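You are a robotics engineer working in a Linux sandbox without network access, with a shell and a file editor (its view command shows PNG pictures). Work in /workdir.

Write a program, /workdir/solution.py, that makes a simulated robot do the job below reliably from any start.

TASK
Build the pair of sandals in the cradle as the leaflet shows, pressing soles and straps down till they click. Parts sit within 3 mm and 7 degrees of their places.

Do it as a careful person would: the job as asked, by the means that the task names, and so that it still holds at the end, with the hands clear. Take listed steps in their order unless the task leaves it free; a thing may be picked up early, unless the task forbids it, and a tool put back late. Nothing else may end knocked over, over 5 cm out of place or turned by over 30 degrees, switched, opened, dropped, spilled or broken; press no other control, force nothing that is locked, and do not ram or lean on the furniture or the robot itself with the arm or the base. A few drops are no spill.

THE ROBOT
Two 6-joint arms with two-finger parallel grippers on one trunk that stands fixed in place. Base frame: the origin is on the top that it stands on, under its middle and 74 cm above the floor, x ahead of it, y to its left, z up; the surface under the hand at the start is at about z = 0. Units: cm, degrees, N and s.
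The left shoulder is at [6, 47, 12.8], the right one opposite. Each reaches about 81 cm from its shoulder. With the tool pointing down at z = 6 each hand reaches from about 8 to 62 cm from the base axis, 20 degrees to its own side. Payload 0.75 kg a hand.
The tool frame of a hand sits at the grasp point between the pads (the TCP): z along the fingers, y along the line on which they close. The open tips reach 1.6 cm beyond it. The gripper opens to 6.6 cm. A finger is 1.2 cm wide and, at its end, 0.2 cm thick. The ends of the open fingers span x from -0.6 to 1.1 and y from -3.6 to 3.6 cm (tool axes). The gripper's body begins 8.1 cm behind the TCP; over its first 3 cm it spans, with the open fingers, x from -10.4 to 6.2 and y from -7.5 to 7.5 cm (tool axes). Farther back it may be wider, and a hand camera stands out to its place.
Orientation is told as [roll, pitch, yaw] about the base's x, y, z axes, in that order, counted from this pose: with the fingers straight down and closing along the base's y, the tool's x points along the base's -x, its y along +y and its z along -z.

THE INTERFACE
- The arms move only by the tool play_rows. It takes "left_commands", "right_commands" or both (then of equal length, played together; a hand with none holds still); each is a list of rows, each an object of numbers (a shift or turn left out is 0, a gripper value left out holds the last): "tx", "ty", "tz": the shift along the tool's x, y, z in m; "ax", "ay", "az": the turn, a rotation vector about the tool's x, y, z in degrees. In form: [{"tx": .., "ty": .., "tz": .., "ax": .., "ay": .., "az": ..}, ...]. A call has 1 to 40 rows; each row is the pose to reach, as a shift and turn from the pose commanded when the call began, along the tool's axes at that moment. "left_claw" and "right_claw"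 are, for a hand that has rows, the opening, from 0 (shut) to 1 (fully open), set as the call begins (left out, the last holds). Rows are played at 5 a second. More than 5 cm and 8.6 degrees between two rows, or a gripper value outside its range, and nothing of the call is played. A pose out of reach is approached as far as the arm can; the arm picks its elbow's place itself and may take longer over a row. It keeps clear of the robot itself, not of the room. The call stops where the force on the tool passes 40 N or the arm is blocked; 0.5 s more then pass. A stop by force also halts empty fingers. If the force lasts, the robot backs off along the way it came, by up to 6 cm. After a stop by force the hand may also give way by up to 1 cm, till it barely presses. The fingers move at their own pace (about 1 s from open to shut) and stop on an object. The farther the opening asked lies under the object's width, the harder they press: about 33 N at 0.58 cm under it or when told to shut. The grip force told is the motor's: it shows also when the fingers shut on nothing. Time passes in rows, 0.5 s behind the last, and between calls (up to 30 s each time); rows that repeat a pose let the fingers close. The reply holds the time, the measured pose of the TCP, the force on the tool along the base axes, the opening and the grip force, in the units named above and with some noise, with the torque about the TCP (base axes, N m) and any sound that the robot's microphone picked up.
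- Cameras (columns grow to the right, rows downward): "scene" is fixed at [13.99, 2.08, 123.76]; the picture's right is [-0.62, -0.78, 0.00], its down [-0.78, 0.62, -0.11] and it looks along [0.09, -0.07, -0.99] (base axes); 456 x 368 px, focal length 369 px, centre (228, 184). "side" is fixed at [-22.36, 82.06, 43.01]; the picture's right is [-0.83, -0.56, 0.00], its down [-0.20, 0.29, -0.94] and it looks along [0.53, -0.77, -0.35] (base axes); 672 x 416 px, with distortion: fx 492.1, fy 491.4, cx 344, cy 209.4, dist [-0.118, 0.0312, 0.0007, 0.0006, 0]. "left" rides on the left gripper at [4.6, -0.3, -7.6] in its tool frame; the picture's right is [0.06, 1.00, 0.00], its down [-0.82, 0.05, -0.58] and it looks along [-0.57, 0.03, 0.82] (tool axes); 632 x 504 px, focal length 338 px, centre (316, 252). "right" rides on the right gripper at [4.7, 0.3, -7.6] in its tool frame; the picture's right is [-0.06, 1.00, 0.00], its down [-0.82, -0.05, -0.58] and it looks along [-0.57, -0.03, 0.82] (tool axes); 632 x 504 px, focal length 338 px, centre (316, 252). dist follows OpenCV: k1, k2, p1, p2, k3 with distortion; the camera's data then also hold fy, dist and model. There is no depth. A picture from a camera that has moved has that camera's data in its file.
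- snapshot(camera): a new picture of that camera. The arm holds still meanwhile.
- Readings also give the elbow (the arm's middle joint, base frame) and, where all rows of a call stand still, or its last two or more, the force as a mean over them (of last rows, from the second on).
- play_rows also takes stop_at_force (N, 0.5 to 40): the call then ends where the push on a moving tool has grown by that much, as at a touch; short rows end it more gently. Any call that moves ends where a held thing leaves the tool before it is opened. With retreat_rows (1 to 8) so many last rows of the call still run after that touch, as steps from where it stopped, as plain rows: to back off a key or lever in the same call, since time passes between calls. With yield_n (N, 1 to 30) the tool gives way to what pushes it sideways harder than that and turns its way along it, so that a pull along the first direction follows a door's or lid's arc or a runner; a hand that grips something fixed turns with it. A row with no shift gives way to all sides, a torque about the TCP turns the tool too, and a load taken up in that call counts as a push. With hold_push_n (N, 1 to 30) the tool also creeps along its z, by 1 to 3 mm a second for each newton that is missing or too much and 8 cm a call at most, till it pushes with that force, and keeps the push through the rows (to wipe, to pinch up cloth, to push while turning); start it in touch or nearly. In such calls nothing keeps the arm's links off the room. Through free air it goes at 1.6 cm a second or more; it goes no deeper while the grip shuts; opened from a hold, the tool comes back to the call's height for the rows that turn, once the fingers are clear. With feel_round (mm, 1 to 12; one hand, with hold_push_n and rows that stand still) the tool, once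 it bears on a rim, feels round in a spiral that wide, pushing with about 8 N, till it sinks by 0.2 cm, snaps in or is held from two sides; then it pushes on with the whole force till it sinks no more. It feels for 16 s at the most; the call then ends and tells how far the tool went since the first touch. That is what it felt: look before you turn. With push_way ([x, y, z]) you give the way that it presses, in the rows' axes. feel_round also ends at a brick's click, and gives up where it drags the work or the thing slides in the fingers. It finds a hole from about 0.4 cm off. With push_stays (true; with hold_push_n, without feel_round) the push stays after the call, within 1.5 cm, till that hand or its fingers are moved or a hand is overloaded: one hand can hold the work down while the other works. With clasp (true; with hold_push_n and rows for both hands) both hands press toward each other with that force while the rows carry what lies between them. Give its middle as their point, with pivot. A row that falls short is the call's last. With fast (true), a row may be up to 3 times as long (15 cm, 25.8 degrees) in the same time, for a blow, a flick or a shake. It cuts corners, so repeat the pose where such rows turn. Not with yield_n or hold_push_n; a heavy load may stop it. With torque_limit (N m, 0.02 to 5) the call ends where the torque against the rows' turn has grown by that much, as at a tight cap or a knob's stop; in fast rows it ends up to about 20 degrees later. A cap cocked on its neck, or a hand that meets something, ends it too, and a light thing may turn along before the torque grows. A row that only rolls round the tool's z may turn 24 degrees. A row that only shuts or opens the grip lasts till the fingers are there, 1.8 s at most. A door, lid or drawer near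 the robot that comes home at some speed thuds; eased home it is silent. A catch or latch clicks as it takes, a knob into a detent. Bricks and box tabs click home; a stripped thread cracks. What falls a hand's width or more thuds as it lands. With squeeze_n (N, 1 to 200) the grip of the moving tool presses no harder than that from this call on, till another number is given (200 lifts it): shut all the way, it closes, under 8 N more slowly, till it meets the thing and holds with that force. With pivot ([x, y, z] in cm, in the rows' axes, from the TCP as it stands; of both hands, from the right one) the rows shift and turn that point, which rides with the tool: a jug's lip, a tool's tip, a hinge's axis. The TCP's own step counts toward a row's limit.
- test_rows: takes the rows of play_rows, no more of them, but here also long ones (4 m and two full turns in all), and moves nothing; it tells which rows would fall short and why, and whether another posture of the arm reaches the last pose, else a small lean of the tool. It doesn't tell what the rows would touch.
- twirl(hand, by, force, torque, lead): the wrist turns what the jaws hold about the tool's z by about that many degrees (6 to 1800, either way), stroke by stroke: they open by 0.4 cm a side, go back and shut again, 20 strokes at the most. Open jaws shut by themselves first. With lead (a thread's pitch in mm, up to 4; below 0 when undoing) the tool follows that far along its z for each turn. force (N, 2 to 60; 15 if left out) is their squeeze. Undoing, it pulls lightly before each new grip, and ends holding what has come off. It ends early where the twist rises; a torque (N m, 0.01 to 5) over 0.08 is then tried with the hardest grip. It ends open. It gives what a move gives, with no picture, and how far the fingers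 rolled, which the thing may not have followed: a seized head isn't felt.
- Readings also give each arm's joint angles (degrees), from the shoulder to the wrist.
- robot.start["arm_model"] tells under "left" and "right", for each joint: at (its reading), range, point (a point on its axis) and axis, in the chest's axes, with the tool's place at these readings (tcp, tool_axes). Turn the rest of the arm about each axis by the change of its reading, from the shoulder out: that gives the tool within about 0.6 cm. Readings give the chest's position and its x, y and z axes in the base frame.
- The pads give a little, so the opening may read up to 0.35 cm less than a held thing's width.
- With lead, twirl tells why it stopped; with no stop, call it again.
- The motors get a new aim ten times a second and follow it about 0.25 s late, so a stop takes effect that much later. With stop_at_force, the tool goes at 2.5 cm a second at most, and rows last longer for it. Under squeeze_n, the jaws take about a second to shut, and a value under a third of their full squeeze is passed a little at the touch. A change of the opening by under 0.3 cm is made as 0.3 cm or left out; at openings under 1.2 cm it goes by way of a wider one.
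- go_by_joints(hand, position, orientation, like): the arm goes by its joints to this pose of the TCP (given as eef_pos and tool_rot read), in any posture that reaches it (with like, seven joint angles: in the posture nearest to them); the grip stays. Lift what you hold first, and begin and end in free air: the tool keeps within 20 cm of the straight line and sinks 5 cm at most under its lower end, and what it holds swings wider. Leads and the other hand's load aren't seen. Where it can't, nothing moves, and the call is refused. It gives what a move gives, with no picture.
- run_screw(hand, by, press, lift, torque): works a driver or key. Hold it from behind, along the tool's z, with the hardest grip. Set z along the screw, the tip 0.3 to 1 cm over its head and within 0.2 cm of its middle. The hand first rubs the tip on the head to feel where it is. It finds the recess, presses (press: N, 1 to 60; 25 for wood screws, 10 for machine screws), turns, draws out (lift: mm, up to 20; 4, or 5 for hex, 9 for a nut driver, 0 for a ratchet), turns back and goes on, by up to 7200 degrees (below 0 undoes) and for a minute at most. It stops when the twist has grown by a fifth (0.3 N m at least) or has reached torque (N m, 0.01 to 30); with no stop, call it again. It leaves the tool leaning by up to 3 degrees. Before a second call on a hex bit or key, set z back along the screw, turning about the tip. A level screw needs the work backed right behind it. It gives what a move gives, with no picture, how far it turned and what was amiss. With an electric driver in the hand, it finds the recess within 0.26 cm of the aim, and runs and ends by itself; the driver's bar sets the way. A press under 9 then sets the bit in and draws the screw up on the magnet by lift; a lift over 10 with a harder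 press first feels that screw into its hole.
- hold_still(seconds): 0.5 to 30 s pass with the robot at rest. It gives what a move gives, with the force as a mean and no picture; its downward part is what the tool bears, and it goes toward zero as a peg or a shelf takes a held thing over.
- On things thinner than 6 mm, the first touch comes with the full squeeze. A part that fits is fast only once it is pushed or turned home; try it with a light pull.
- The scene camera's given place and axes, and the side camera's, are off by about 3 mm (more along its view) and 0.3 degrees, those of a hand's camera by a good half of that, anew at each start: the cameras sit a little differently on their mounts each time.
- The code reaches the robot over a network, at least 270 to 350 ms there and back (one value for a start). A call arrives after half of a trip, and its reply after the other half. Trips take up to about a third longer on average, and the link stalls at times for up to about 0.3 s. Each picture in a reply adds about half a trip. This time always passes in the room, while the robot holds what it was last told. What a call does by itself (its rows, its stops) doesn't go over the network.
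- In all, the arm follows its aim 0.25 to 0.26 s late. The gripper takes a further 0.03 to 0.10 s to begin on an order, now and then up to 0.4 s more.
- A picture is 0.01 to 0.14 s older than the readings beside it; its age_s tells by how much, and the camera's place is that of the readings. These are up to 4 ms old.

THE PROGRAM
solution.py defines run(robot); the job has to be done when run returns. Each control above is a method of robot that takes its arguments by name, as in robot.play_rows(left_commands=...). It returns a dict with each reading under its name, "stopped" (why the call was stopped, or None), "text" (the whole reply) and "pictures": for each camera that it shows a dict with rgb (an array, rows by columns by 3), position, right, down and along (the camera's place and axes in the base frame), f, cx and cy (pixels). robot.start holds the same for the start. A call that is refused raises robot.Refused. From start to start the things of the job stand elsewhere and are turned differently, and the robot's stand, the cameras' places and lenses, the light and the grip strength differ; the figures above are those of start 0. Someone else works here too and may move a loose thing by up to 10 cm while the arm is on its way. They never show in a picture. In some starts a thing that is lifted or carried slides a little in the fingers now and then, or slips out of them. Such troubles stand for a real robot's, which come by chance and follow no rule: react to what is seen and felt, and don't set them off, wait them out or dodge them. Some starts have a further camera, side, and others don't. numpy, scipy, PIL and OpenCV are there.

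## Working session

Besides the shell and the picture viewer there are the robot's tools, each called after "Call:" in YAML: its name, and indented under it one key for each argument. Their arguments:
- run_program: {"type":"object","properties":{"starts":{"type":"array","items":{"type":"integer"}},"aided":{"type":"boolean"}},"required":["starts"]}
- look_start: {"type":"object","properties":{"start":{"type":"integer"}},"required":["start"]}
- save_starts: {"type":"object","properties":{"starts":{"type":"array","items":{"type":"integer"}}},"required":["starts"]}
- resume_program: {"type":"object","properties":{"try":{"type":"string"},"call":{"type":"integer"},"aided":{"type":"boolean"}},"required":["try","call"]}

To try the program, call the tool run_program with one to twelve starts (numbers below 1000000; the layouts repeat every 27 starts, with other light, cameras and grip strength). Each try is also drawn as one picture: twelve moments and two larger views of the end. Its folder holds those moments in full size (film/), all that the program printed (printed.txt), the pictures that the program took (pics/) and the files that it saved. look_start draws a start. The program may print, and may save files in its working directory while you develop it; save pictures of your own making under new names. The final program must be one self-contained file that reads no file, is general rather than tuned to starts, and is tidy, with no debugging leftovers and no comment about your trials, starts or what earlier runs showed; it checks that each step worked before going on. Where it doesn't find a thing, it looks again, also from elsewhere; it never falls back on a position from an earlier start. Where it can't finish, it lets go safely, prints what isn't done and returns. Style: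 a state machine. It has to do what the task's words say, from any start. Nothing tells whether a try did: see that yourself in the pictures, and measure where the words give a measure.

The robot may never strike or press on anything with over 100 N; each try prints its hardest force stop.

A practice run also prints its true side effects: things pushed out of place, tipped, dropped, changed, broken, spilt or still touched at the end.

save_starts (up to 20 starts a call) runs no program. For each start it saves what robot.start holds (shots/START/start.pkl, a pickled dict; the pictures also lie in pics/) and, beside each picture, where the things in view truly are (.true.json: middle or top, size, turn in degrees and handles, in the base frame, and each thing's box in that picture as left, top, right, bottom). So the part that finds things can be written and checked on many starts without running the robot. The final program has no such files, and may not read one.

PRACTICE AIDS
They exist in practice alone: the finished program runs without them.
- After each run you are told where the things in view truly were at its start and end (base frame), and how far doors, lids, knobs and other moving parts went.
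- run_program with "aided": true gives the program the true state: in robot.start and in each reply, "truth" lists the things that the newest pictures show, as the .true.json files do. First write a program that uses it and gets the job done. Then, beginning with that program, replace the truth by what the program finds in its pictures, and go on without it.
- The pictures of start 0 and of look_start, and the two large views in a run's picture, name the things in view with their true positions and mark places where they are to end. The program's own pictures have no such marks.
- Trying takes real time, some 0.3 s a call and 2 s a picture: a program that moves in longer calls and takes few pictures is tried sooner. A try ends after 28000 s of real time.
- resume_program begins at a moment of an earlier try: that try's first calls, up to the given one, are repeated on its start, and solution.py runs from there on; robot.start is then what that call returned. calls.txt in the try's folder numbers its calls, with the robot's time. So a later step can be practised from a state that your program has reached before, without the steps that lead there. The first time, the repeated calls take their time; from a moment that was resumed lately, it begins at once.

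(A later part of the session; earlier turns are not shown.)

Call:
run_program:
  starts: [100,101,102,103,104,105,106,107,108,109,110,111]

```text
start 100: the program ran to its end; ended at 1407 s after 708 calls; force stops 0; side effects: none; picture: runs/031_start100/film.png
truly, at the start (base frame, cm): left outsole middle [31.2, 13.1, 0.8], turned -7.0 degrees; heel cushion middle [21.0, 47.0, 0.8], turned -169.0 degrees; right outsole middle [30.7, -20.8, 0.8], turned 0.0 degrees; heel cushion middle [40.0, -50.4, 0.8], turned -5.0 degrees; left cork midsole middle [23.6, 24.5, 0.9], turned -3.0 degrees; left footbed middle [27.6, 37.1, 0.4], turned 26.0 degrees; heel strap middle [43.3, 41.7, 0.9], turned 93.0 degrees; ankle strap middle [65.3, 28.4, 0.8], turned -63.0 degrees; middle strap middle [48.2, 1.7, 0.8], turned -89.0 degrees; toe strap middle [33.8, 40.9, 1.3], turned 11.0 degrees; right cork midsole middle [19.4, -30.6, 0.9], turned -1.0 degrees; right footbed middle [24.5, -42.9, 0.4], turned -10.0 degrees; heel strap middle [24.1, -56.0, 0.9], turned 152.0 degrees; ankle strap middle [39.2, -31.5, 0.8], turned -89.0 degrees; middle strap middle [25.6, -43.3, 1.5], turned 169.0 degrees; toe strap middle [58.0, -37.0, 0.8], turned -113.0 degrees
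truly, at the end (base frame, cm): left outsole middle [32.2, 2.5, 2.0], turned 0.0 degrees; heel cushion middle [25.9, 2.6, 3.4], turned 179.0 degrees; right outsole middle [32.2, -8.5, 2.0], turned 0.0 degrees; heel cushion middle [26.0, -8.6, 3.4], turned -170.0 degrees; left cork midsole middle [32.2, 2.5, 3.0], turned 0.0 degrees; left footbed middle [32.2, 2.5, 3.9], turned 0.0 degrees; heel strap middle [26.3, 2.6, 5.1], turned 1.0 degrees; ankle strap middle [31.5, 2.7, 5.4], turned -180.0 degrees; middle strap middle [34.4, 2.7, 4.9], turned -180.0 degrees; toe strap middle [37.3, 2.4, 4.5], turned 179.0 degrees; right cork midsole middle [32.2, -8.5, 3.0], turned 0.0 degrees; right footbed middle [32.2, -8.5, 3.9], turned 0.0 degrees; heel strap middle [26.3, -8.6, 5.1], turned 0.0 degrees; ankle strap middle [31.5, -8.7, 5.4], turned 179.0 degrees; middle strap middle [34.4, -8.7, 4.9], turned -180.0 degrees; toe strap middle [37.3, -8.4, 4.5], turned 180.0 degrees
Both sandals are built.

start 101: the program ran to its end; ended at 1547 s after 788 calls; force stops 0; side effects: none; picture: runs/031_start101/film.png
truly, at the start (base frame, cm): left outsole middle [46.2, 42.7, 0.8], turned 171.0 degrees; heel cushion middle [58.6, 25.5, 0.8], turned -17.0 degrees; right outsole middle [28.6, -25.8, 0.8], turned 175.0 degrees; heel cushion middle [12.4, -34.5, 0.8], turned 173.0 degrees; left cork midsole middle [23.1, 12.5, 0.9], turned 135.0 degrees; left footbed middle [27.5, 27.1, 0.4], turned 7.0 degrees; heel strap middle [21.8, 39.4, 0.9], turned 11.0 degrees; ankle strap middle [54.2, 17.3, 0.8], turned -160.0 degrees; middle strap middle [36.8, 10.0, 0.8], turned 168.0 degrees; toe strap middle [28.1, 31.1, 1.2], turned 89.0 degrees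; right cork midsole middle [30.7, -35.7, 0.9], turned 0.0 degrees; right footbed middle [30.5, -46.1, 0.4], turned -5.0 degrees; heel strap middle [47.6, -13.0, 0.9], turned -145.0 degrees; ankle strap middle [47.6, -6.5, 0.8], turned 16.0 degrees; middle strap middle [16.3, -58.5, 0.8], turned 159.0 degrees; toe strap middle [24.7, -59.9, 0.8], turned 33.0 degrees
truly, at the end (base frame, cm): left outsole middle [32.2, -2.4, 2.0], turned 0.0 degrees; heel cushion middle [25.9, -2.4, 3.4], turned -35.0 degrees; right outsole middle [32.2, -13.6, 2.0], turned 0.0 degrees; heel cushion middle [25.9, -13.7, 3.4], turned 157.0 degrees; left cork midsole middle [32.2, -2.4, 3.0], turned 0.0 degrees; left footbed middle [32.2, -2.4, 3.9], turned 1.0 degrees; heel strap middle [26.3, -2.3, 5.1], turned 1.0 degrees; ankle strap middle [31.5, -2.2, 5.4], turned -180.0 degrees; middle strap middle [34.4, -2.2, 4.9], turned -179.0 degrees; toe strap middle [37.3, -2.5, 4.5], turned 179.0 degrees; right cork midsole middle [32.2, -13.6, 3.0], turned 0.0 degrees; right footbed middle [32.2, -13.6, 3.9], turned 0.0 degrees; heel strap middle [26.3, -13.8, 5.1], turned 0.0 degrees; ankle strap middle [31.5, -13.8, 5.4], turned -180.0 degrees; middle strap middle [34.4, -13.8, 4.9], turned -180.0 degrees; toe strap middle [37.3, -13.5, 4.5], turned -180.0 degrees
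Both sandals are built.

start 102: the program ran to its end; ended at 1509 s after 775 calls; force stops 0; side effects: none; picture: runs/031_start102/film.png
truly, at the start (base frame, cm): left outsole middle [30.7, 14.7, 0.8], turned 0.0 degrees; heel cushion middle [32.8, 50.7, 0.8], turned -88.0 degrees; right outsole middle [29.5, -18.8, 0.8], turned 173.0 degrees; heel cushion middle [53.3, -45.4, 0.8], turned 10.0 degrees; left cork midsole middle [24.4, 24.2, 0.9], turned -5.0 degrees; left footbed middle [25.1, 35.0, 0.4], turned 12.0 degrees; heel strap middle [43.0, 14.3, 0.9], turned 86.0 degrees; ankle strap middle [60.3, 36.3, 0.8], turned 20.0 degrees; middle strap middle [17.2, 7.9, 0.8], turned -156.0 degrees; toe strap middle [53.4, 34.3, 0.8], turned -156.0 degrees; right cork midsole middle [28.9, -30.2, 0.9], turned -5.0 degrees; right footbed middle [30.8, -40.7, 0.4], turned -2.0 degrees; heel strap middle [33.0, -56.7, 0.9], turned -28.0 degrees; ankle strap middle [36.1, -48.4, 0.8], turned 132.0 degrees; middle strap middle [29.2, -44.3, 1.2], turned -127.0 degrees; toe strap middle [43.3, -24.6, 0.8], turned 30.0 degrees
truly, at the end (base frame, cm): left outsole middle [32.3, 2.6, 2.0], turned 0.0 degrees; heel cushion middle [26.0, 2.7, 3.4], turned 100.0 degrees; right outsole middle [32.1, -8.6, 2.0], turned 0.0 degrees; heel cushion middle [25.9, -8.6, 3.4], turned -146.0 degrees; left cork midsole middle [32.3, 2.6, 3.0], turned 0.0 degrees; left footbed middle [32.3, 2.6, 3.9], turned -1.0 degrees; heel strap middle [26.4, 2.7, 5.1], turned 0.0 degrees; ankle strap middle [31.6, 2.8, 5.4], turned 179.0 degrees; middle strap middle [34.5, 2.8, 4.9], turned 180.0 degrees; toe strap middle [37.4, 2.5, 4.5], turned 179.0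 degrees; right cork midsole middle [32.1, -8.6, 3.0], turned 0.0 degrees; right footbed middle [32.1, -8.6, 3.9], turned 0.0 degrees; heel strap middle [26.3, -8.7, 5.1], turned 0.0 degrees; ankle strap middle [31.4, -8.8, 5.4], turned 180.0 degrees; middle strap middle [34.4, -8.8, 4.9], turned 180.0 degrees; toe strap middle [37.3, -8.5, 4.5], turned 180.0 degrees
Both sandals are built.

start 103: the program ran to its end; ended at 1389 s after 709 calls; force stops 0; side effects: none; picture: runs/031_start103/film.png
truly, at the start (base frame, cm): left outsole middle [30.7, 14.7, 0.8], turned 0.0 degrees; heel cushion middle [39.8, 23.2, 0.8], turned 0.0 degrees; right outsole middle [48.0, -3.9, 0.8], turned 88.0 degrees; heel cushion middle [42.8, -52.5, 0.8], turned 176.0 degrees; left cork midsole middle [20.5, 23.3, 0.9], turned 2.0 degrees; left footbed middle [31.4, 33.6, 0.4], turned 7.0 degrees; heel strap middle [32.2, 47.0, 0.9], turned -81.0 degrees; ankle strap middle [43.2, 45.9, 0.8], turned 107.0 degrees; middle strap middle [26.8, 34.7, 1.5], turned 120.0 degrees; toe strap middle [15.6, 31.6, 0.8], turned 90.0 degrees; right cork midsole middle [31.2, -24.8, 0.9], turned 7.0 degrees; right footbed middle [31.1, -37.7, 0.4], turned 1.0 degrees; heel strap middle [33.3, -45.8, 0.9], turned -141.0 degrees; ankle strap middle [19.9, -37.5, 1.1], turned -176.0 degrees; middle strap middle [42.5, -58.6, 0.8], turned 130.0 degrees; toe strap middle [34.5, -55.8, 0.8], turned -71.0 degrees
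truly, at the end (base frame, cm): left outsole middle [32.2, 2.6, 2.0], turned 0.0 degrees; heel cushion middle [26.0, 2.7, 3.4], turned -10.0 degrees; right outsole middle [32.3, -8.6, 2.0], turned 0.0 degrees; heel cushion middle [26.0, -8.7, 3.4], turned 169.0 degrees; left cork midsole middle [32.2, 2.6, 3.0], turned 0.0 degrees; left footbed middle [32.2, 2.6, 3.9], turned 0.0 degrees; heel strap middle [26.3, 2.7, 5.1], turned 1.0 degrees; ankle strap middle [31.5, 2.8, 5.4], turned -180.0 degrees; middle strap middle [34.4, 2.8, 4.9], turned -180.0 degrees; toe strap middle [37.3, 2.5, 4.5], turned -180.0 degrees; right cork midsole middle [32.3, -8.6, 3.0], turned 0.0 degrees; right footbed middle [32.3, -8.6, 3.9], turned 0.0 degrees; heel strap middle [26.4, -8.7, 5.1], turned 0.0 degrees; ankle strap middle [31.6, -8.8, 5.4], turned -180.0 degrees; middle strap middle [34.5, -8.7, 4.9], turned 180.0 degrees; toe strap middle [37.4, -8.4, 4.5], turned -179.0 degrees
Both sandals are built.

start 104: the program ran to its end; ended at 1628 s after 857 calls; force stops 0; side effects: none; picture: runs/031_start104/film.png
truly, at the start (base frame, cm): left outsole middle [27.8, 14.6, 0.8], turned 9.0 degrees; heel cushion middle [63.1, 29.0, 0.8], turned 38.0 degrees; right outsole middle [28.2, -21.0, 0.8], turned -7.0 degrees; heel cushion middle [39.7, -30.2, 0.8], turned 143.0 degrees; left cork midsole middle [30.7, 24.6, 0.9], turned 0.0 degrees; left footbed middle [27.0, 38.7, 0.4], turned -14.0 degrees; heel strap middle [56.8, 41.9, 0.9], turned -160.0 degrees; ankle strap middle [30.6, 40.8, 1.2], turned 108.0 degrees; middle strap middle [21.1, 37.6, 1.2], turned -154.0 degrees; toe strap middle [52.8, 32.1, 0.8], turned 25.0 degrees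; right cork midsole middle [16.2, -30.9, 0.9], turned 1.0 degrees; right footbed middle [25.0, -44.2, 0.4], turned 15.0 degrees; heel strap middle [37.6, -42.6, 0.9], turned -15.0 degrees; ankle strap middle [58.3, -40.3, 0.8], turned 22.0 degrees; middle strap middle [57.6, -26.1, 0.8], turned 43.0 degrees; toe strap middle [22.5, -43.7, 1.4], turned 146.0 degrees
truly, at the end (base frame, cm): left outsole middle [32.2, 2.6, 2.0], turned 0.0 degrees; heel cushion middle [25.9, 2.6, 3.4], turned -79.0 degrees; right outsole middle [32.3, -8.5, 2.0], turned 0.0 degrees; heel cushion middle [26.0, -8.6, 3.4], turned 122.0 degrees; left cork midsole middle [32.2, 2.6, 3.0], turned 0.0 degrees; left footbed middle [32.2, 2.6, 3.9], turned 0.0 degrees; heel strap middle [26.3, 2.7, 5.1], turned 0.0 degrees; ankle strap middle [31.5, 2.8, 5.4], turned -180.0 degrees; middle strap middle [34.4, 2.8, 4.9], turned -180.0 degrees; toe strap middle [37.3, 2.5, 4.5], turned -180.0 degrees; right cork midsole middle [32.3, -8.5, 3.0], turned 0.0 degrees; right footbed middle [32.3, -8.5, 3.9], turned 0.0 degrees; heel strap middle [26.4, -8.6, 5.1], turned 0.0 degrees; ankle strap middle [31.6, -8.7, 5.4], turned 179.0 degrees; middle strap middle [34.5, -8.7, 4.9], turned 180.0 degrees; toe strap middle [37.4, -8.4, 4.5], turned -180.0 degrees
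Both sandals are built.

start 105: the program ran to its end; ended at 1667 s after 853 calls; force stops 0; side effects: none; picture: runs/031_start105/film.png
truly, at the start (base frame, cm): left outsole middle [28.9, 13.0, 0.8], turned 0.0 degrees; heel cushion middle [18.7, 53.1, 0.8], turned -87.0 degrees; right outsole middle [25.2, -20.9, 0.8], turned -3.0 degrees; heel cushion middle [42.1, -18.3, 0.8], turned 16.0 degrees; left cork midsole middle [26.1, 23.8, 0.9], turned -8.0 degrees; left footbed middle [30.0, 39.0, 0.4], turned 32.0 degrees; heel strap middle [58.2, 43.8, 0.9], turned 176.0 degrees; ankle strap middle [40.8, 38.8, 0.8], turned -100.0 degrees; middle strap middle [43.4, 6.3, 2.4], turned 24.0 degrees; toe strap middle [39.5, 27.4, 0.8], turned -176.0 degrees; right cork midsole middle [30.7, -30.7, 0.9], turned 0.0 degrees; right footbed middle [24.8, -40.7, 0.4], turned 3.0 degrees; heel strap middle [32.6, -55.1, 0.9], turned 39.0 degrees; ankle strap middle [15.7, -30.1, 0.8], turned -161.0 degrees; middle strap middle [29.3, -40.6, 1.5], turned -127.0 degrees; toe strap middle [21.6, -48.5, 0.8], turned -105.0 degrees
truly, at the end (base frame, cm): left outsole middle [32.2, 2.5, 2.0], turned 0.0 degrees; heel cushion middle [25.9, 2.5, 3.4], turned -109.0 degrees; right outsole middle [32.2, -8.6, 2.0], turned 0.0 degrees; heel cushion middle [26.0, -8.6, 3.4], turned -26.0 degrees; left cork midsole middle [32.2, 2.5, 3.0], turned 0.0 degrees; left footbed middle [32.2, 2.5, 3.9], turned 0.0 degrees; heel strap middle [26.3, 2.6, 5.1], turned 1.0 degrees; ankle strap middle [31.5, 2.7, 5.4], turned -180.0 degrees; middle strap middle [34.4, 2.7, 4.9], turned -180.0 degrees; toe strap middle [37.3, 2.4, 4.5], turned -180.0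 degrees; right cork midsole middle [32.2, -8.6, 3.0], turned 0.0 degrees; right footbed middle [32.2, -8.6, 3.9], turned -1.0 degrees; heel strap middle [26.4, -8.7, 5.1], turned 0.0 degrees; ankle strap middle [31.6, -8.8, 5.4], turned -180.0 degrees; middle strap middle [34.5, -8.8, 4.9], turned 180.0 degrees; toe strap middle [37.4, -8.5, 4.5], turned -180.0 degrees
Both sandals are built.

start 106: the program ran to its end; ended at 1471 s after 733 calls; force stops 0; side effects: none; picture: runs/031_start106/film.png
truly, at the start (base frame, cm): left outsole middle [22.9, 13.7, 0.8], turned 18.0 degrees; heel cushion middle [23.6, 45.1, 0.8], turned -86.0 degrees; right outsole middle [26.0, -20.0, 0.8], turned -17.0 degrees; heel cushion middle [57.9, -47.9, 0.8], turned 21.0 degrees; left cork midsole middle [30.7, 24.6, 0.9], turned 0.0 degrees; left footbed middle [32.9, 35.9, 0.4], turned 14.0 degrees; heel strap middle [58.8, 23.0, 0.9], turned -176.0 degrees; ankle strap middle [37.6, 16.1, 0.8], turned -3.0 degrees; middle strap middle [25.6, 38.2, 1.2], turned 111.0 degrees; toe strap middle [59.0, 28.7, 0.8], turned -61.0 degrees; right cork midsole middle [29.2, -31.5, 0.9], turned 5.0 degrees; right footbed middle [27.7, -45.3, 0.4], turned 24.0 degrees; heel strap middle [53.7, -29.3, 0.9], turned -80.0 degrees; ankle strap middle [59.8, -38.9, 0.8], turned -48.0 degrees; middle strap middle [42.4, -55.5, 0.8], turned 42.0 degrees; toe strap middle [42.2, -27.2, 0.8], turned 39.0 degrees
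truly, at the end (base frame, cm): left outsole middle [32.2, 2.5, 2.0], turned 0.0 degrees; heel cushion middle [26.0, 2.5, 3.4], turned 123.0 degrees; right outsole middle [32.2, -8.6, 2.0], turned 0.0 degrees; heel cushion middle [26.0, -8.6, 3.4], turned -109.0 degrees; left cork midsole middle [32.2, 2.5, 3.0], turned 0.0 degrees; left footbed middle [32.2, 2.6, 3.9], turned 0.0 degrees; heel strap middle [26.4, 2.6, 5.1], turned 1.0 degrees; ankle strap middle [31.5, 2.8, 5.4], turned -180.0 degrees; middle strap middle [34.5, 2.7, 4.9], turned 180.0 degrees; toe strap middle [37.4, 2.5, 4.5], turned 180.0 degrees; right cork midsole middle [32.2, -8.6, 3.0], turned 0.0 degrees; right footbed middle [32.2, -8.6, 3.9], turned -1.0 degrees; heel strap middle [26.4, -8.6, 5.1], turned -1.0 degrees; ankle strap middle [31.5, -8.8, 5.4], turned 179.0 degrees; middle strap middle [34.5, -8.8, 4.9], turned 179.0 degrees; toe strap middle [37.4, -8.5, 4.5], turned 179.0 degrees
Both sandals are built.

start 107: the program ran to its end; ended at 1613 s after 797 calls; force stops 0; side effects: none; picture: runs/031_start107/film.png
truly, at the start (base frame, cm): left outsole middle [21.6, 14.0, 0.8], turned 4.0 degrees; heel cushion middle [14.0, 34.4, 0.8], turned 160.0 degrees; right outsole middle [21.1, -19.8, 0.8], turned -18.0 degrees; heel cushion middle [27.5, -55.6, 0.8], turned -1.0 degrees; left cork midsole middle [16.4, 25.4, 0.9], turned -1.0 degrees; left footbed middle [34.4, 35.6, 0.4], turned 1.0 degrees; heel strap middle [38.4, 46.8, 0.9], turned -135.0 degrees; ankle strap middle [56.3, 37.3, 0.8], turned -116.0 degrees; middle strap middle [42.7, 18.7, 0.8], turned -74.0 degrees; toe strap middle [35.4, 35.2, 1.5], turned -141.0 degrees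; right cork midsole middle [27.6, -31.4, 0.9], turned 5.0 degrees; right footbed middle [31.5, -43.6, 0.4], turned -6.0 degrees; heel strap middle [42.8, -57.3, 0.9], turned 75.0 degrees; ankle strap middle [46.8, 5.2, 0.8], turned -118.0 degrees; middle strap middle [47.6, -12.3, 0.8], turned 138.0 degrees; toe strap middle [63.4, -39.1, 0.8], turned -117.0 degrees
truly, at the end (base frame, cm): left outsole middle [32.3, 2.5, 2.0], turned 0.0 degrees; heel cushion middle [26.0, 2.5, 3.4], turned 16.0 degrees; right outsole middle [32.2, -8.6, 2.0], turned 0.0 degrees; heel cushion middle [26.0, -8.6, 3.4], turned -55.0 degrees; left cork midsole middle [32.3, 2.5, 3.0], turned 0.0 degrees; left footbed middle [32.3, 2.5, 3.9], turned 0.0 degrees; heel strap middle [26.4, 2.6, 5.1], turned 0.0 degrees; ankle strap middle [31.6, 2.7, 5.4], turned 180.0 degrees; middle strap middle [34.5, 2.7, 4.9], turned -180.0 degrees; toe strap middle [37.4, 2.4, 4.5], turned 180.0 degrees; right cork midsole middle [32.2, -8.6, 3.0], turned 0.0 degrees; right footbed middle [32.2, -8.6, 3.9], turned 0.0 degrees; heel strap middle [26.4, -8.7, 5.1], turned -1.0 degrees; ankle strap middle [31.5, -8.8, 5.4], turned 179.0 degrees; middle strap middle [34.5, -8.8, 4.9], turned 180.0 degrees; toe strap middle [37.4, -8.5, 4.5], turned -180.0 degrees
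Both sandals are built.

start 108: the program ran to its end; ended at 1403 s after 696 calls; force stops 0; side effects: none; picture: runs/031_start108/film.png
truly, at the start (base frame, cm): left outsole middle [25.0, 8.5, 0.8], turned -3.0 degrees; heel cushion middle [22.3, 42.5, 0.8], turned -6.0 degrees; right outsole middle [21.1, -24.1, 0.8], turned 175.0 degrees; heel cushion middle [24.3, -63.4, 0.8], turned -152.0 degrees; left cork midsole middle [24.4, 19.6, 0.9], turned 5.0 degrees; left footbed middle [13.8, 29.2, 0.4], turned -4.0 degrees; heel strap middle [1.5, 28.0, 0.9], turned 0.0 degrees; ankle strap middle [56.3, 38.8, 0.8], turned 138.0 degrees; middle strap middle [50.5, 21.3, 0.8], turned 147.0 degrees; toe strap middle [29.3, 32.6, 0.8], turned 53.0 degrees; right cork midsole middle [25.4, -36.2, 0.9], turned -5.0 degrees; right footbed middle [26.4, -49.3, 0.4], turned 5.0 degrees; heel strap middle [41.2, -57.1, 0.9], turned 57.0 degrees; ankle strap middle [43.3, -15.0, 0.8], turned -165.0 degrees; middle strap middle [51.7, -47.8, 0.8], turned 104.0 degrees; toe strap middle [31.5, -50.3, 1.5], turned 58.0 degrees
truly, at the end (base frame, cm): left outsole middle [27.1, -2.5, 2.0], turned 0.0 degrees; heel cushion middle [20.9, -2.4, 3.4], turned -12.0 degrees; right outsole middle [27.3, -13.5, 2.0], turned 0.0 degrees; heel cushion middle [21.0, -13.6, 3.4], turned 162.0 degrees; left cork midsole middle [27.1, -2.5, 3.0], turned 0.0 degrees; left footbed middle [27.1, -2.5, 3.9], turned 0.0 degrees; heel strap middle [21.3, -2.4, 5.1], turned 0.0 degrees; ankle strap middle [26.5, -2.3, 5.4], turned 180.0 degrees; middle strap middle [29.4, -2.3, 4.9], turned 180.0 degrees; toe strap middle [32.3, -2.6, 4.5], turned -180.0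 degrees; right cork midsole middle [27.3, -13.5, 3.0], turned 0.0 degrees; right footbed middle [27.3, -13.6, 3.9], turned 0.0 degrees; heel strap middle [21.4, -13.7, 5.1], turned 0.0 degrees; ankle strap middle [26.6, -13.8, 5.4], turned 180.0 degrees; middle strap middle [29.5, -13.7, 4.9], turned -180.0 degrees; toe strap middle [32.4, -13.4, 4.5], turned 180.0 degrees
Both sandals are built.

start 109: the program ran to its end; ended at 1881 s after 957 calls; force stops 0; side effects: none; picture: runs/031_start109/film.png
truly, at the start (base frame, cm): left outsole middle [28.9, 14.8, 0.8], turned -5.0 degrees; heel cushion middle [50.4, 35.3, 0.8], turned -11.0 degrees; right outsole middle [29.1, -20.4, 0.8], turned -2.0 degrees; heel cushion middle [46.7, -52.1, 0.8], turned -86.0 degrees; left cork midsole middle [25.6, 24.6, 0.9], turned 3.0 degrees; left footbed middle [26.3, 36.8, 0.4], turned -4.0 degrees; heel strap middle [53.5, 27.5, 0.9], turned -123.0 degrees; ankle strap middle [60.2, 34.9, 0.8], turned 133.0 degrees; middle strap middle [45.5, 5.0, 0.8], turned 48.0 degrees; toe strap middle [29.5, 50.6, 0.8], turned 64.0 degrees; right cork midsole middle [30.7, -30.7, 0.9], turned 0.0 degrees; right footbed middle [24.6, -41.3, 0.4], turned -12.0 degrees; heel strap middle [45.0, -59.2, 0.9], turned 161.0 degrees; ankle strap middle [25.7, -39.5, 1.6], turned 77.0 degrees; middle strap middle [59.3, -37.7, 0.8], turned -137.0 degrees; toe strap middle [23.9, -52.4, 0.8], turned 8.0 degrees
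truly, at the end (base frame, cm): left outsole middle [32.2, 2.6, 2.0], turned 0.0 degrees; heel cushion middle [25.9, 2.7, 3.4], turned -36.0 degrees; right outsole middle [32.2, -8.6, 2.0], turned 0.0 degrees; heel cushion middle [26.0, -8.7, 3.4], turned -171.0 degrees; left cork midsole middle [32.2, 2.6, 3.0], turned 0.0 degrees; left footbed middle [32.2, 2.6, 3.9], turned 0.0 degrees; heel strap middle [26.3, 2.7, 5.1], turned 0.0 degrees; ankle strap middle [31.5, 2.8, 5.4], turned -180.0 degrees; middle strap middle [34.4, 2.8, 4.9], turned 180.0 degrees; toe strap middle [37.3, 2.5, 4.5], turned -180.0 degrees; right cork midsole middle [32.2, -8.6, 3.0], turned 0.0 degrees; right footbed middle [32.2, -8.6, 3.9], turned 0.0 degrees; heel strap middle [26.4, -8.8, 5.1], turned 0.0 degrees; ankle strap middle [31.6, -8.8, 5.4], turned 180.0 degrees; middle strap middle [34.5, -8.8, 4.9], turned -179.0 degrees; toe strap middle [37.4, -8.5, 4.5], turned -179.0 degrees
Both sandals are built.

start 110: the program ran to its end; ended at 1366 s after 680 calls; force stops 0; side effects: none; picture: runs/031_start110/film.png
truly, at the start (base frame, cm): left outsole middle [26.9, 13.2, 0.8], turned -18.0 degrees; heel cushion middle [27.7, 41.3, 0.8], turned 85.0 degrees; right outsole middle [27.8, -19.5, 0.8], turned -6.0 degrees; heel cushion middle [39.4, -59.7, 0.8], turned -167.0 degrees; left cork midsole middle [30.0, 24.4, 0.9], turned 2.0 degrees; left footbed middle [28.3, 33.7, 0.4], turned -1.0 degrees; heel strap middle [36.1, 42.2, 0.9], turned 129.0 degrees; ankle strap middle [54.3, 42.8, 0.8], turned 50.0 degrees; middle strap middle [56.7, 26.1, 0.8], turned -123.0 degrees; toe strap middle [42.4, 18.7, 0.8], turned 5.0 degrees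; right cork midsole middle [18.2, -31.5, 0.9], turned -4.0 degrees; right footbed middle [26.0, -43.0, 0.4], turned -11.0 degrees; heel strap middle [24.6, -44.8, 1.4], turned 175.0 degrees; ankle strap middle [63.0, -42.7, 0.8], turned 107.0 degrees; middle strap middle [29.0, -53.1, 0.8], turned -94.0 degrees; toe strap middle [19.7, -54.7, 0.8], turned 64.0 degrees
truly, at the end (base frame, cm): left outsole middle [32.2, 2.6, 2.0], turned 0.0 degrees; heel cushion middle [25.9, 2.6, 3.4], turned -57.0 degrees; right outsole middle [32.3, -8.5, 2.0], turned 0.0 degrees; heel cushion middle [26.0, -8.6, 3.4], turned 38.0 degrees; left cork midsole middle [32.2, 2.6, 3.0], turned 0.0 degrees; left footbed middle [32.2, 2.6, 3.9], turned 0.0 degrees; heel strap middle [26.3, 2.7, 5.1], turned 1.0 degrees; ankle strap middle [31.5, 2.8, 5.4], turned 179.0 degrees; middle strap middle [34.4, 2.8, 4.9], turned -180.0 degrees; toe strap middle [37.4, 2.5, 4.5], turned 180.0 degrees; right cork midsole middle [32.3, -8.5, 3.0], turned 0.0 degrees; right footbed middle [32.3, -8.5, 3.9], turned 0.0 degrees; heel strap middle [26.4, -8.7, 5.1], turned 0.0 degrees; ankle strap middle [31.6, -8.7, 5.4], turned -180.0 degrees; middle strap middle [34.5, -8.7, 4.9], turned 180.0 degrees; toe strap middle [37.4, -8.4, 4.5], turned -180.0 degrees
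Both sandals are built.

start 111: the program ran to its end; ended at 1439 s after 739 calls; force stops 0; side effects: none; picture: runs/031_start111/film.png
truly, at the start (base frame, cm): left outsole middle [22.2, 12.9, 0.8], turned 5.0 degrees; heel cushion middle [20.2, 49.0, 0.8], turned -8.0 degrees; right outsole middle [46.1, -6.4, 0.8], turned -89.0 degrees; heel cushion middle [41.6, -58.5, 0.8], turned 58.0 degrees; left cork midsole middle [28.7, 22.8, 0.9], turned -4.0 degrees; left footbed middle [30.7, 34.6, 0.4], turned 0.0 degrees; heel strap middle [42.9, 33.4, 1.6], turned -173.0 degrees; ankle strap middle [26.1, 32.0, 1.4], turned -90.0 degrees; middle strap middle [40.1, 12.8, 2.4], turned 170.0 degrees; toe strap middle [55.0, 28.4, 0.8], turned -42.0 degrees; right cork midsole middle [28.4, -22.4, 0.9], turned 5.0 degrees; right footbed middle [29.6, -38.6, 0.4], turned 7.0 degrees; heel strap middle [56.8, -30.2, 0.9], turned -84.0 degrees; ankle strap middle [38.4, -51.3, 0.8], turned 131.0 degrees; middle strap middle [50.5, -45.3, 2.4], turned 11.0 degrees; toe strap middle [22.3, -43.4, 1.2], turned -118.0 degrees
truly, at the end (base frame, cm): left outsole middle [32.1, 2.6, 2.0], turned 0.0 degrees; heel cushion middle [25.9, 2.6, 3.4], turned -26.0 degrees; right outsole middle [32.1, -8.6, 2.0], turned 0.0 degrees; heel cushion middle [25.9, -8.6, 3.4], turned -102.0 degrees; left cork midsole middle [32.1, 2.6, 3.0], turned 1.0 degrees; left footbed middle [32.1, 2.6, 3.9], turned 1.0 degrees; heel strap middle [26.3, 2.6, 5.1], turned 1.0 degrees; ankle strap middle [31.5, 2.8, 5.4], turned -179.0 degrees; middle strap middle [34.4, 2.8, 4.9], turned 1.0 degrees; toe strap middle [37.3, 2.5, 4.5], turned -180.0 degrees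; right cork midsole middle [32.1, -8.6, 3.0], turned 0.0 degrees; right footbed middle [32.1, -8.6, 3.9], turned 0.0 degrees; heel strap middle [26.3, -8.8, 5.1], turned 0.0 degrees; ankle strap middle [31.5, -8.8, 5.4], turned -180.0 degrees; middle strap middle [34.4, -8.8, 4.9], turned -180.0 degrees; toe strap middle [37.3, -8.5, 4.5], turned -179.0 degrees
Both sandals are built.
```

```bash
cd /workdir && md5sum solution.py dev/candidate_031.py && ls runs | tail -20 && for d in runs/031_*; do echo "== $d: calls $(wc -l < $d/calls.txt)"; ls $d | tr '\n' ' '; echo; done | head -40
```

```text
fb3cf31cfef09b7954828df8c51c3819  solution.py
fb3cf31cfef09b7954828df8c51c3819  dev/candidate_031.py
030_start75
030_start76
030_start77
030_start78
030_start79
030_start80
030_start82
030_start84
031_start100
031_start101
031_start102
031_start103
031_start104
031_start105
031_start106
031_start107
031_start108
031_start109
031_start110
031_start111
== runs/031_start100: calls 708
calls.txt film film.png pics printed.txt solution.py 
== runs/031_start101: calls 788
calls.txt film film.png pics printed.txt solution.py 
== runs/031_start102: calls 775
calls.txt film film.png pics printed.txt solution.py 
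== runs/031_start103: calls 709
calls.txt film film.png pics printed.txt solution.py 
== runs/031_start104: calls 857
calls.txt film film.png pics printed.txt solution.py 
== runs/031_start105: calls 853
calls.txt film film.png pics printed.txt solution.py 
== runs/031_start106: calls 733
calls.txt film film.png pics printed.txt solution.py 
== runs/031_start107: calls 797
calls.txt film film.png pics printed.txt solution.py 
== runs/031_start108: calls 696
calls.txt film film.png pics printed.txt solution.py 
== runs/031_start109: calls 957
calls.txt film film.png pics printed.txt solution.py 
== runs/031_start110: calls 680
calls.txt film film.png pics printed.txt solution.py 
== runs/031_start111: calls 739
calls.txt film film.png pics printed.txt solution.py 
```

```bash
cd /workdir && head -30 runs/031_start109/calls.txt | cut -c1-260; echo; for d in runs/031_*; do echo "== $d"; cat $d/printed.txt | cut -c1-200 | head -20; done
```

```text
1 1.5 s go_by_joints
2 5.3 s play_rows
3 6.4 s go_by_joints
4 8.9 s play_rows
5 9.9 s play_rows
6 11.0 s play_rows
7 11.4 s snapshot
8 16.9 s play_rows
9 19.6 s play_rows
10 19.9 s snapshot
11 24.2 s play_rows
12 24.5 s snapshot
13 29.2 s play_rows
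14 31.7 s play_rows
15 32.0 s snapshot
16 36.9 s play_rows
17 39.2 s play_rows
18 39.5 s snapshot
19 44.2 s play_rows
20 47.9 s play_rows
21 48.2 s snapshot
22 52.7 s play_rows
23 53.1 s snapshot
24 55.9 s play_rows
25 56.3 s snapshot
26 60.2 s play_rows
27 60.5 s snapshot
28 65.2 s play_rows
29 68.9 s play_rows
30 69.2 s snapshot

== runs/031_start100
Both sandals are built.
== runs/031_start101
Both sandals are built.
== runs/031_start102
Both sandals are built.
== runs/031_start103
Both sandals are built.
== runs/031_start104
Both sandals are built.
== runs/031_start105
Both sandals are built.
== runs/031_start106
Both sandals are built.
== runs/031_start107
Both sandals are built.
== runs/031_start108
Both sandals are built.
== runs/031_start109
Both sandals are built.
== runs/031_start110
Both sandals are built.
== runs/031_start111
Both sandals are built.
```

```bash
cd /workdir && cat runs/031_*/calls.txt | cut -d' ' -f4- | sed 's/[0-9.]\+/N/g' | sort | uniq -c | sort -rn | head -40; echo; for d in runs/031_*; do echo "== $d $(tail -1 $d/calls.txt | cut -c1-80)"; grep -v -E '^[0-9]+ [0-9.]+ s (play_rows|snapshot|go_by_joints|test_rows|hold_still)$' $d/calls.txt | cut -c1-160 | awk '{k=$0; sub(/^[0-9]+ [0-9.]+ s /,"",k); c[k]++} END{for(k in c) print "   ", c[k], k}'; done
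```

```text
   7289 play_rows
   1977 snapshot
     26 go_by_joints

== runs/031_start100 708 1407.2 s play_rows
== runs/031_start101 788 1547.1 s play_rows
== runs/031_start102 775 1508.8 s play_rows
== runs/031_start103 709 1388.8 s play_rows
== runs/031_start104 857 1627.9 s play_rows
== runs/031_start105 853 1667.2 s play_rows
== runs/031_start106 733 1470.4 s play_rows
== runs/031_start107 797 1613.2 s play_rows
== runs/031_start108 696 1402.8 s play_rows
== runs/031_start109 957 1880.4 s play_rows
== runs/031_start110 680 1365.5 s play_rows
== runs/031_start111 739 1439.1 s play_rows
```

View /workdir/runs/031_start109/film.png

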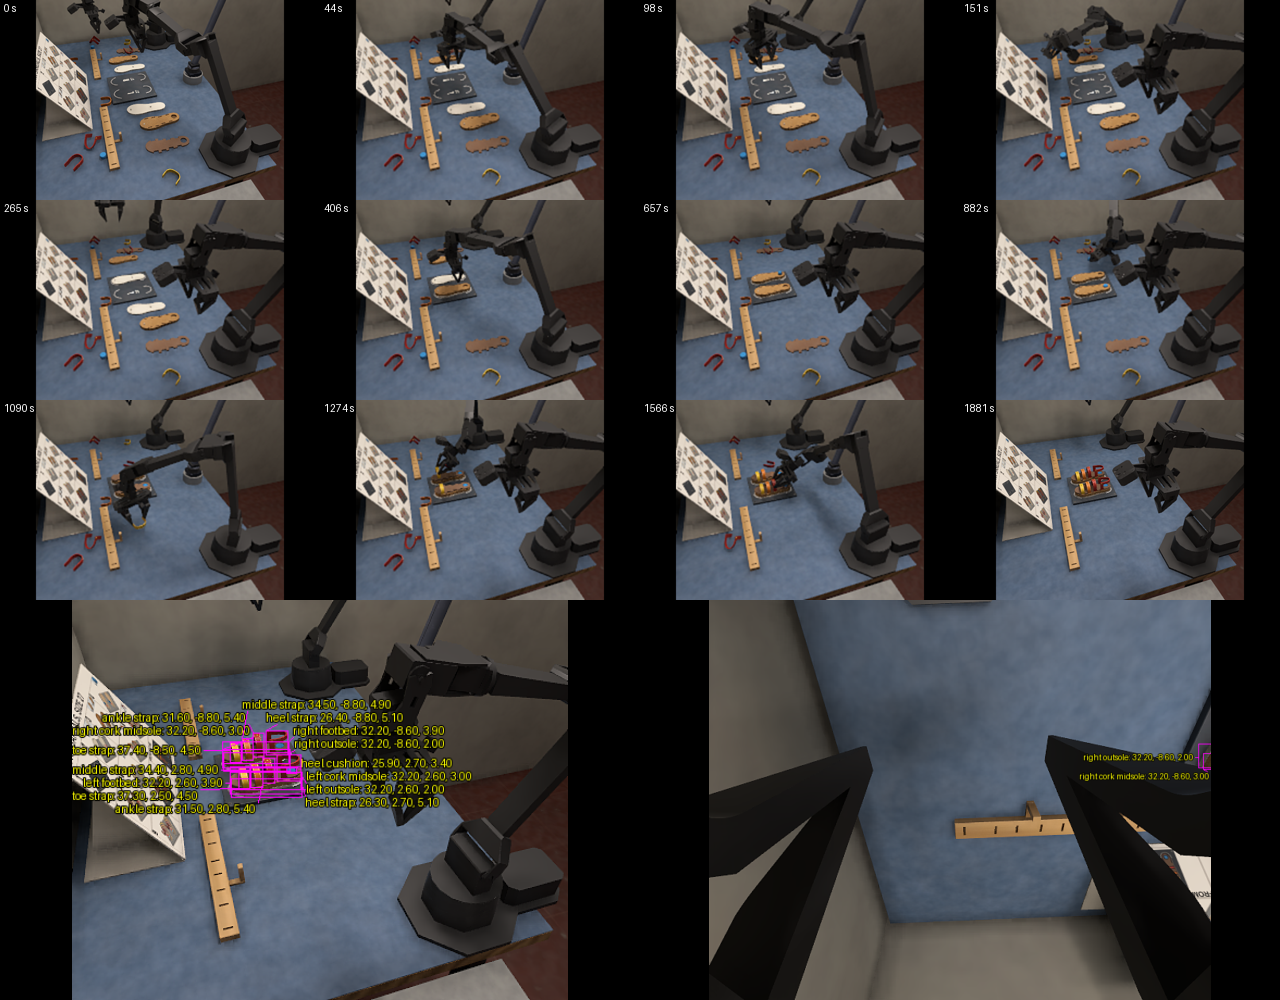

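```bash
cd /workdir && ls runs/031_start109/pics | head -12; for d in runs/031_*; do echo "$d scene $(ls $d/pics | grep -c 'scene.png') side $(ls $d/pics | grep -c 'side.png') left $(ls $d/pics | grep -c 'left.png') right $(ls $d/pics | grep -c 'right.png')"; done; ls runs/031_start109/film; cat runs/031_start109/pics/$(ls runs/031_start109/pics | grep json | sed -n 20p) | head -50; grep -n "print(" solution.py
```

```text
000_left.json
000_left.png
000_right.json
000_right.png
000_scene.json
000_scene.png
000_side.json
000_side.png
009_scene.json
009_scene.png
013_left.json
013_left.png
runs/031_start100 scene 2 side 1 left 84 right 76
runs/031_start101 scene 2 side 1 left 84 right 84
runs/031_start102 scene 2 side 1 left 83 right 83
runs/031_start103 scene 2 side 1 left 73 right 81
runs/031_start104 scene 2 side 1 left 92 right 84
runs/031_start105 scene 2 side 1 left 107 right 92
runs/031_start106 scene 2 side 1 left 73 right 80
runs/031_start107 scene 2 side 1 left 89 right 71
runs/031_start108 scene 2 side 1 left 78 right 74
runs/031_start109 scene 2 side 1 left 104 right 100
runs/031_start110 scene 2 side 1 left 72 right 74
runs/031_start111 scene 2 side 1 left 75 right 76
00_0s.png
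01_44s.png
02_98s.png
03_151s.png
04_265s.png
05_406s.png
06_657s.png
07_882s.png
08_1090s.png
09_1274s.png
10_1566s.png
11_1881s.png
{"position": [18.72, 31.24, 32.65], "right": [0.7279, 0.6854, 0.0207], "down": [0.6558, -0.7046, 0.2712], "along": [0.2005, -0.1837, -0.9623], "f": 338.2, "cx": 316.0, "cy": 252.0, "age_s": 0.122}1968:            print(f"Not done: {', '.join(missing)}. Last trouble: {self.troubles[-1]}.")
1970:            print("Both sandals are built.")
```

```bash
cd /workdir; wc -l src/*.py; cat dev/stub.py
```

```text
    86 src/a_geometry.py
   289 src/b_shapes.py
   235 src/c_vision.py
   220 src/d_arm.py
   211 src/e_kinds.py
   148 src/e_room.py
   154 src/f_sight.py
   376 src/g_bench.py
   193 src/h_plan.py
   465 src/i_job.py
  2377 total
import sys; sys.path.insert(0,'/workdir/dev')
import devrun
from devrun import run
devrun.G.stop=lambda j,name: len(j.troubles)>7
```

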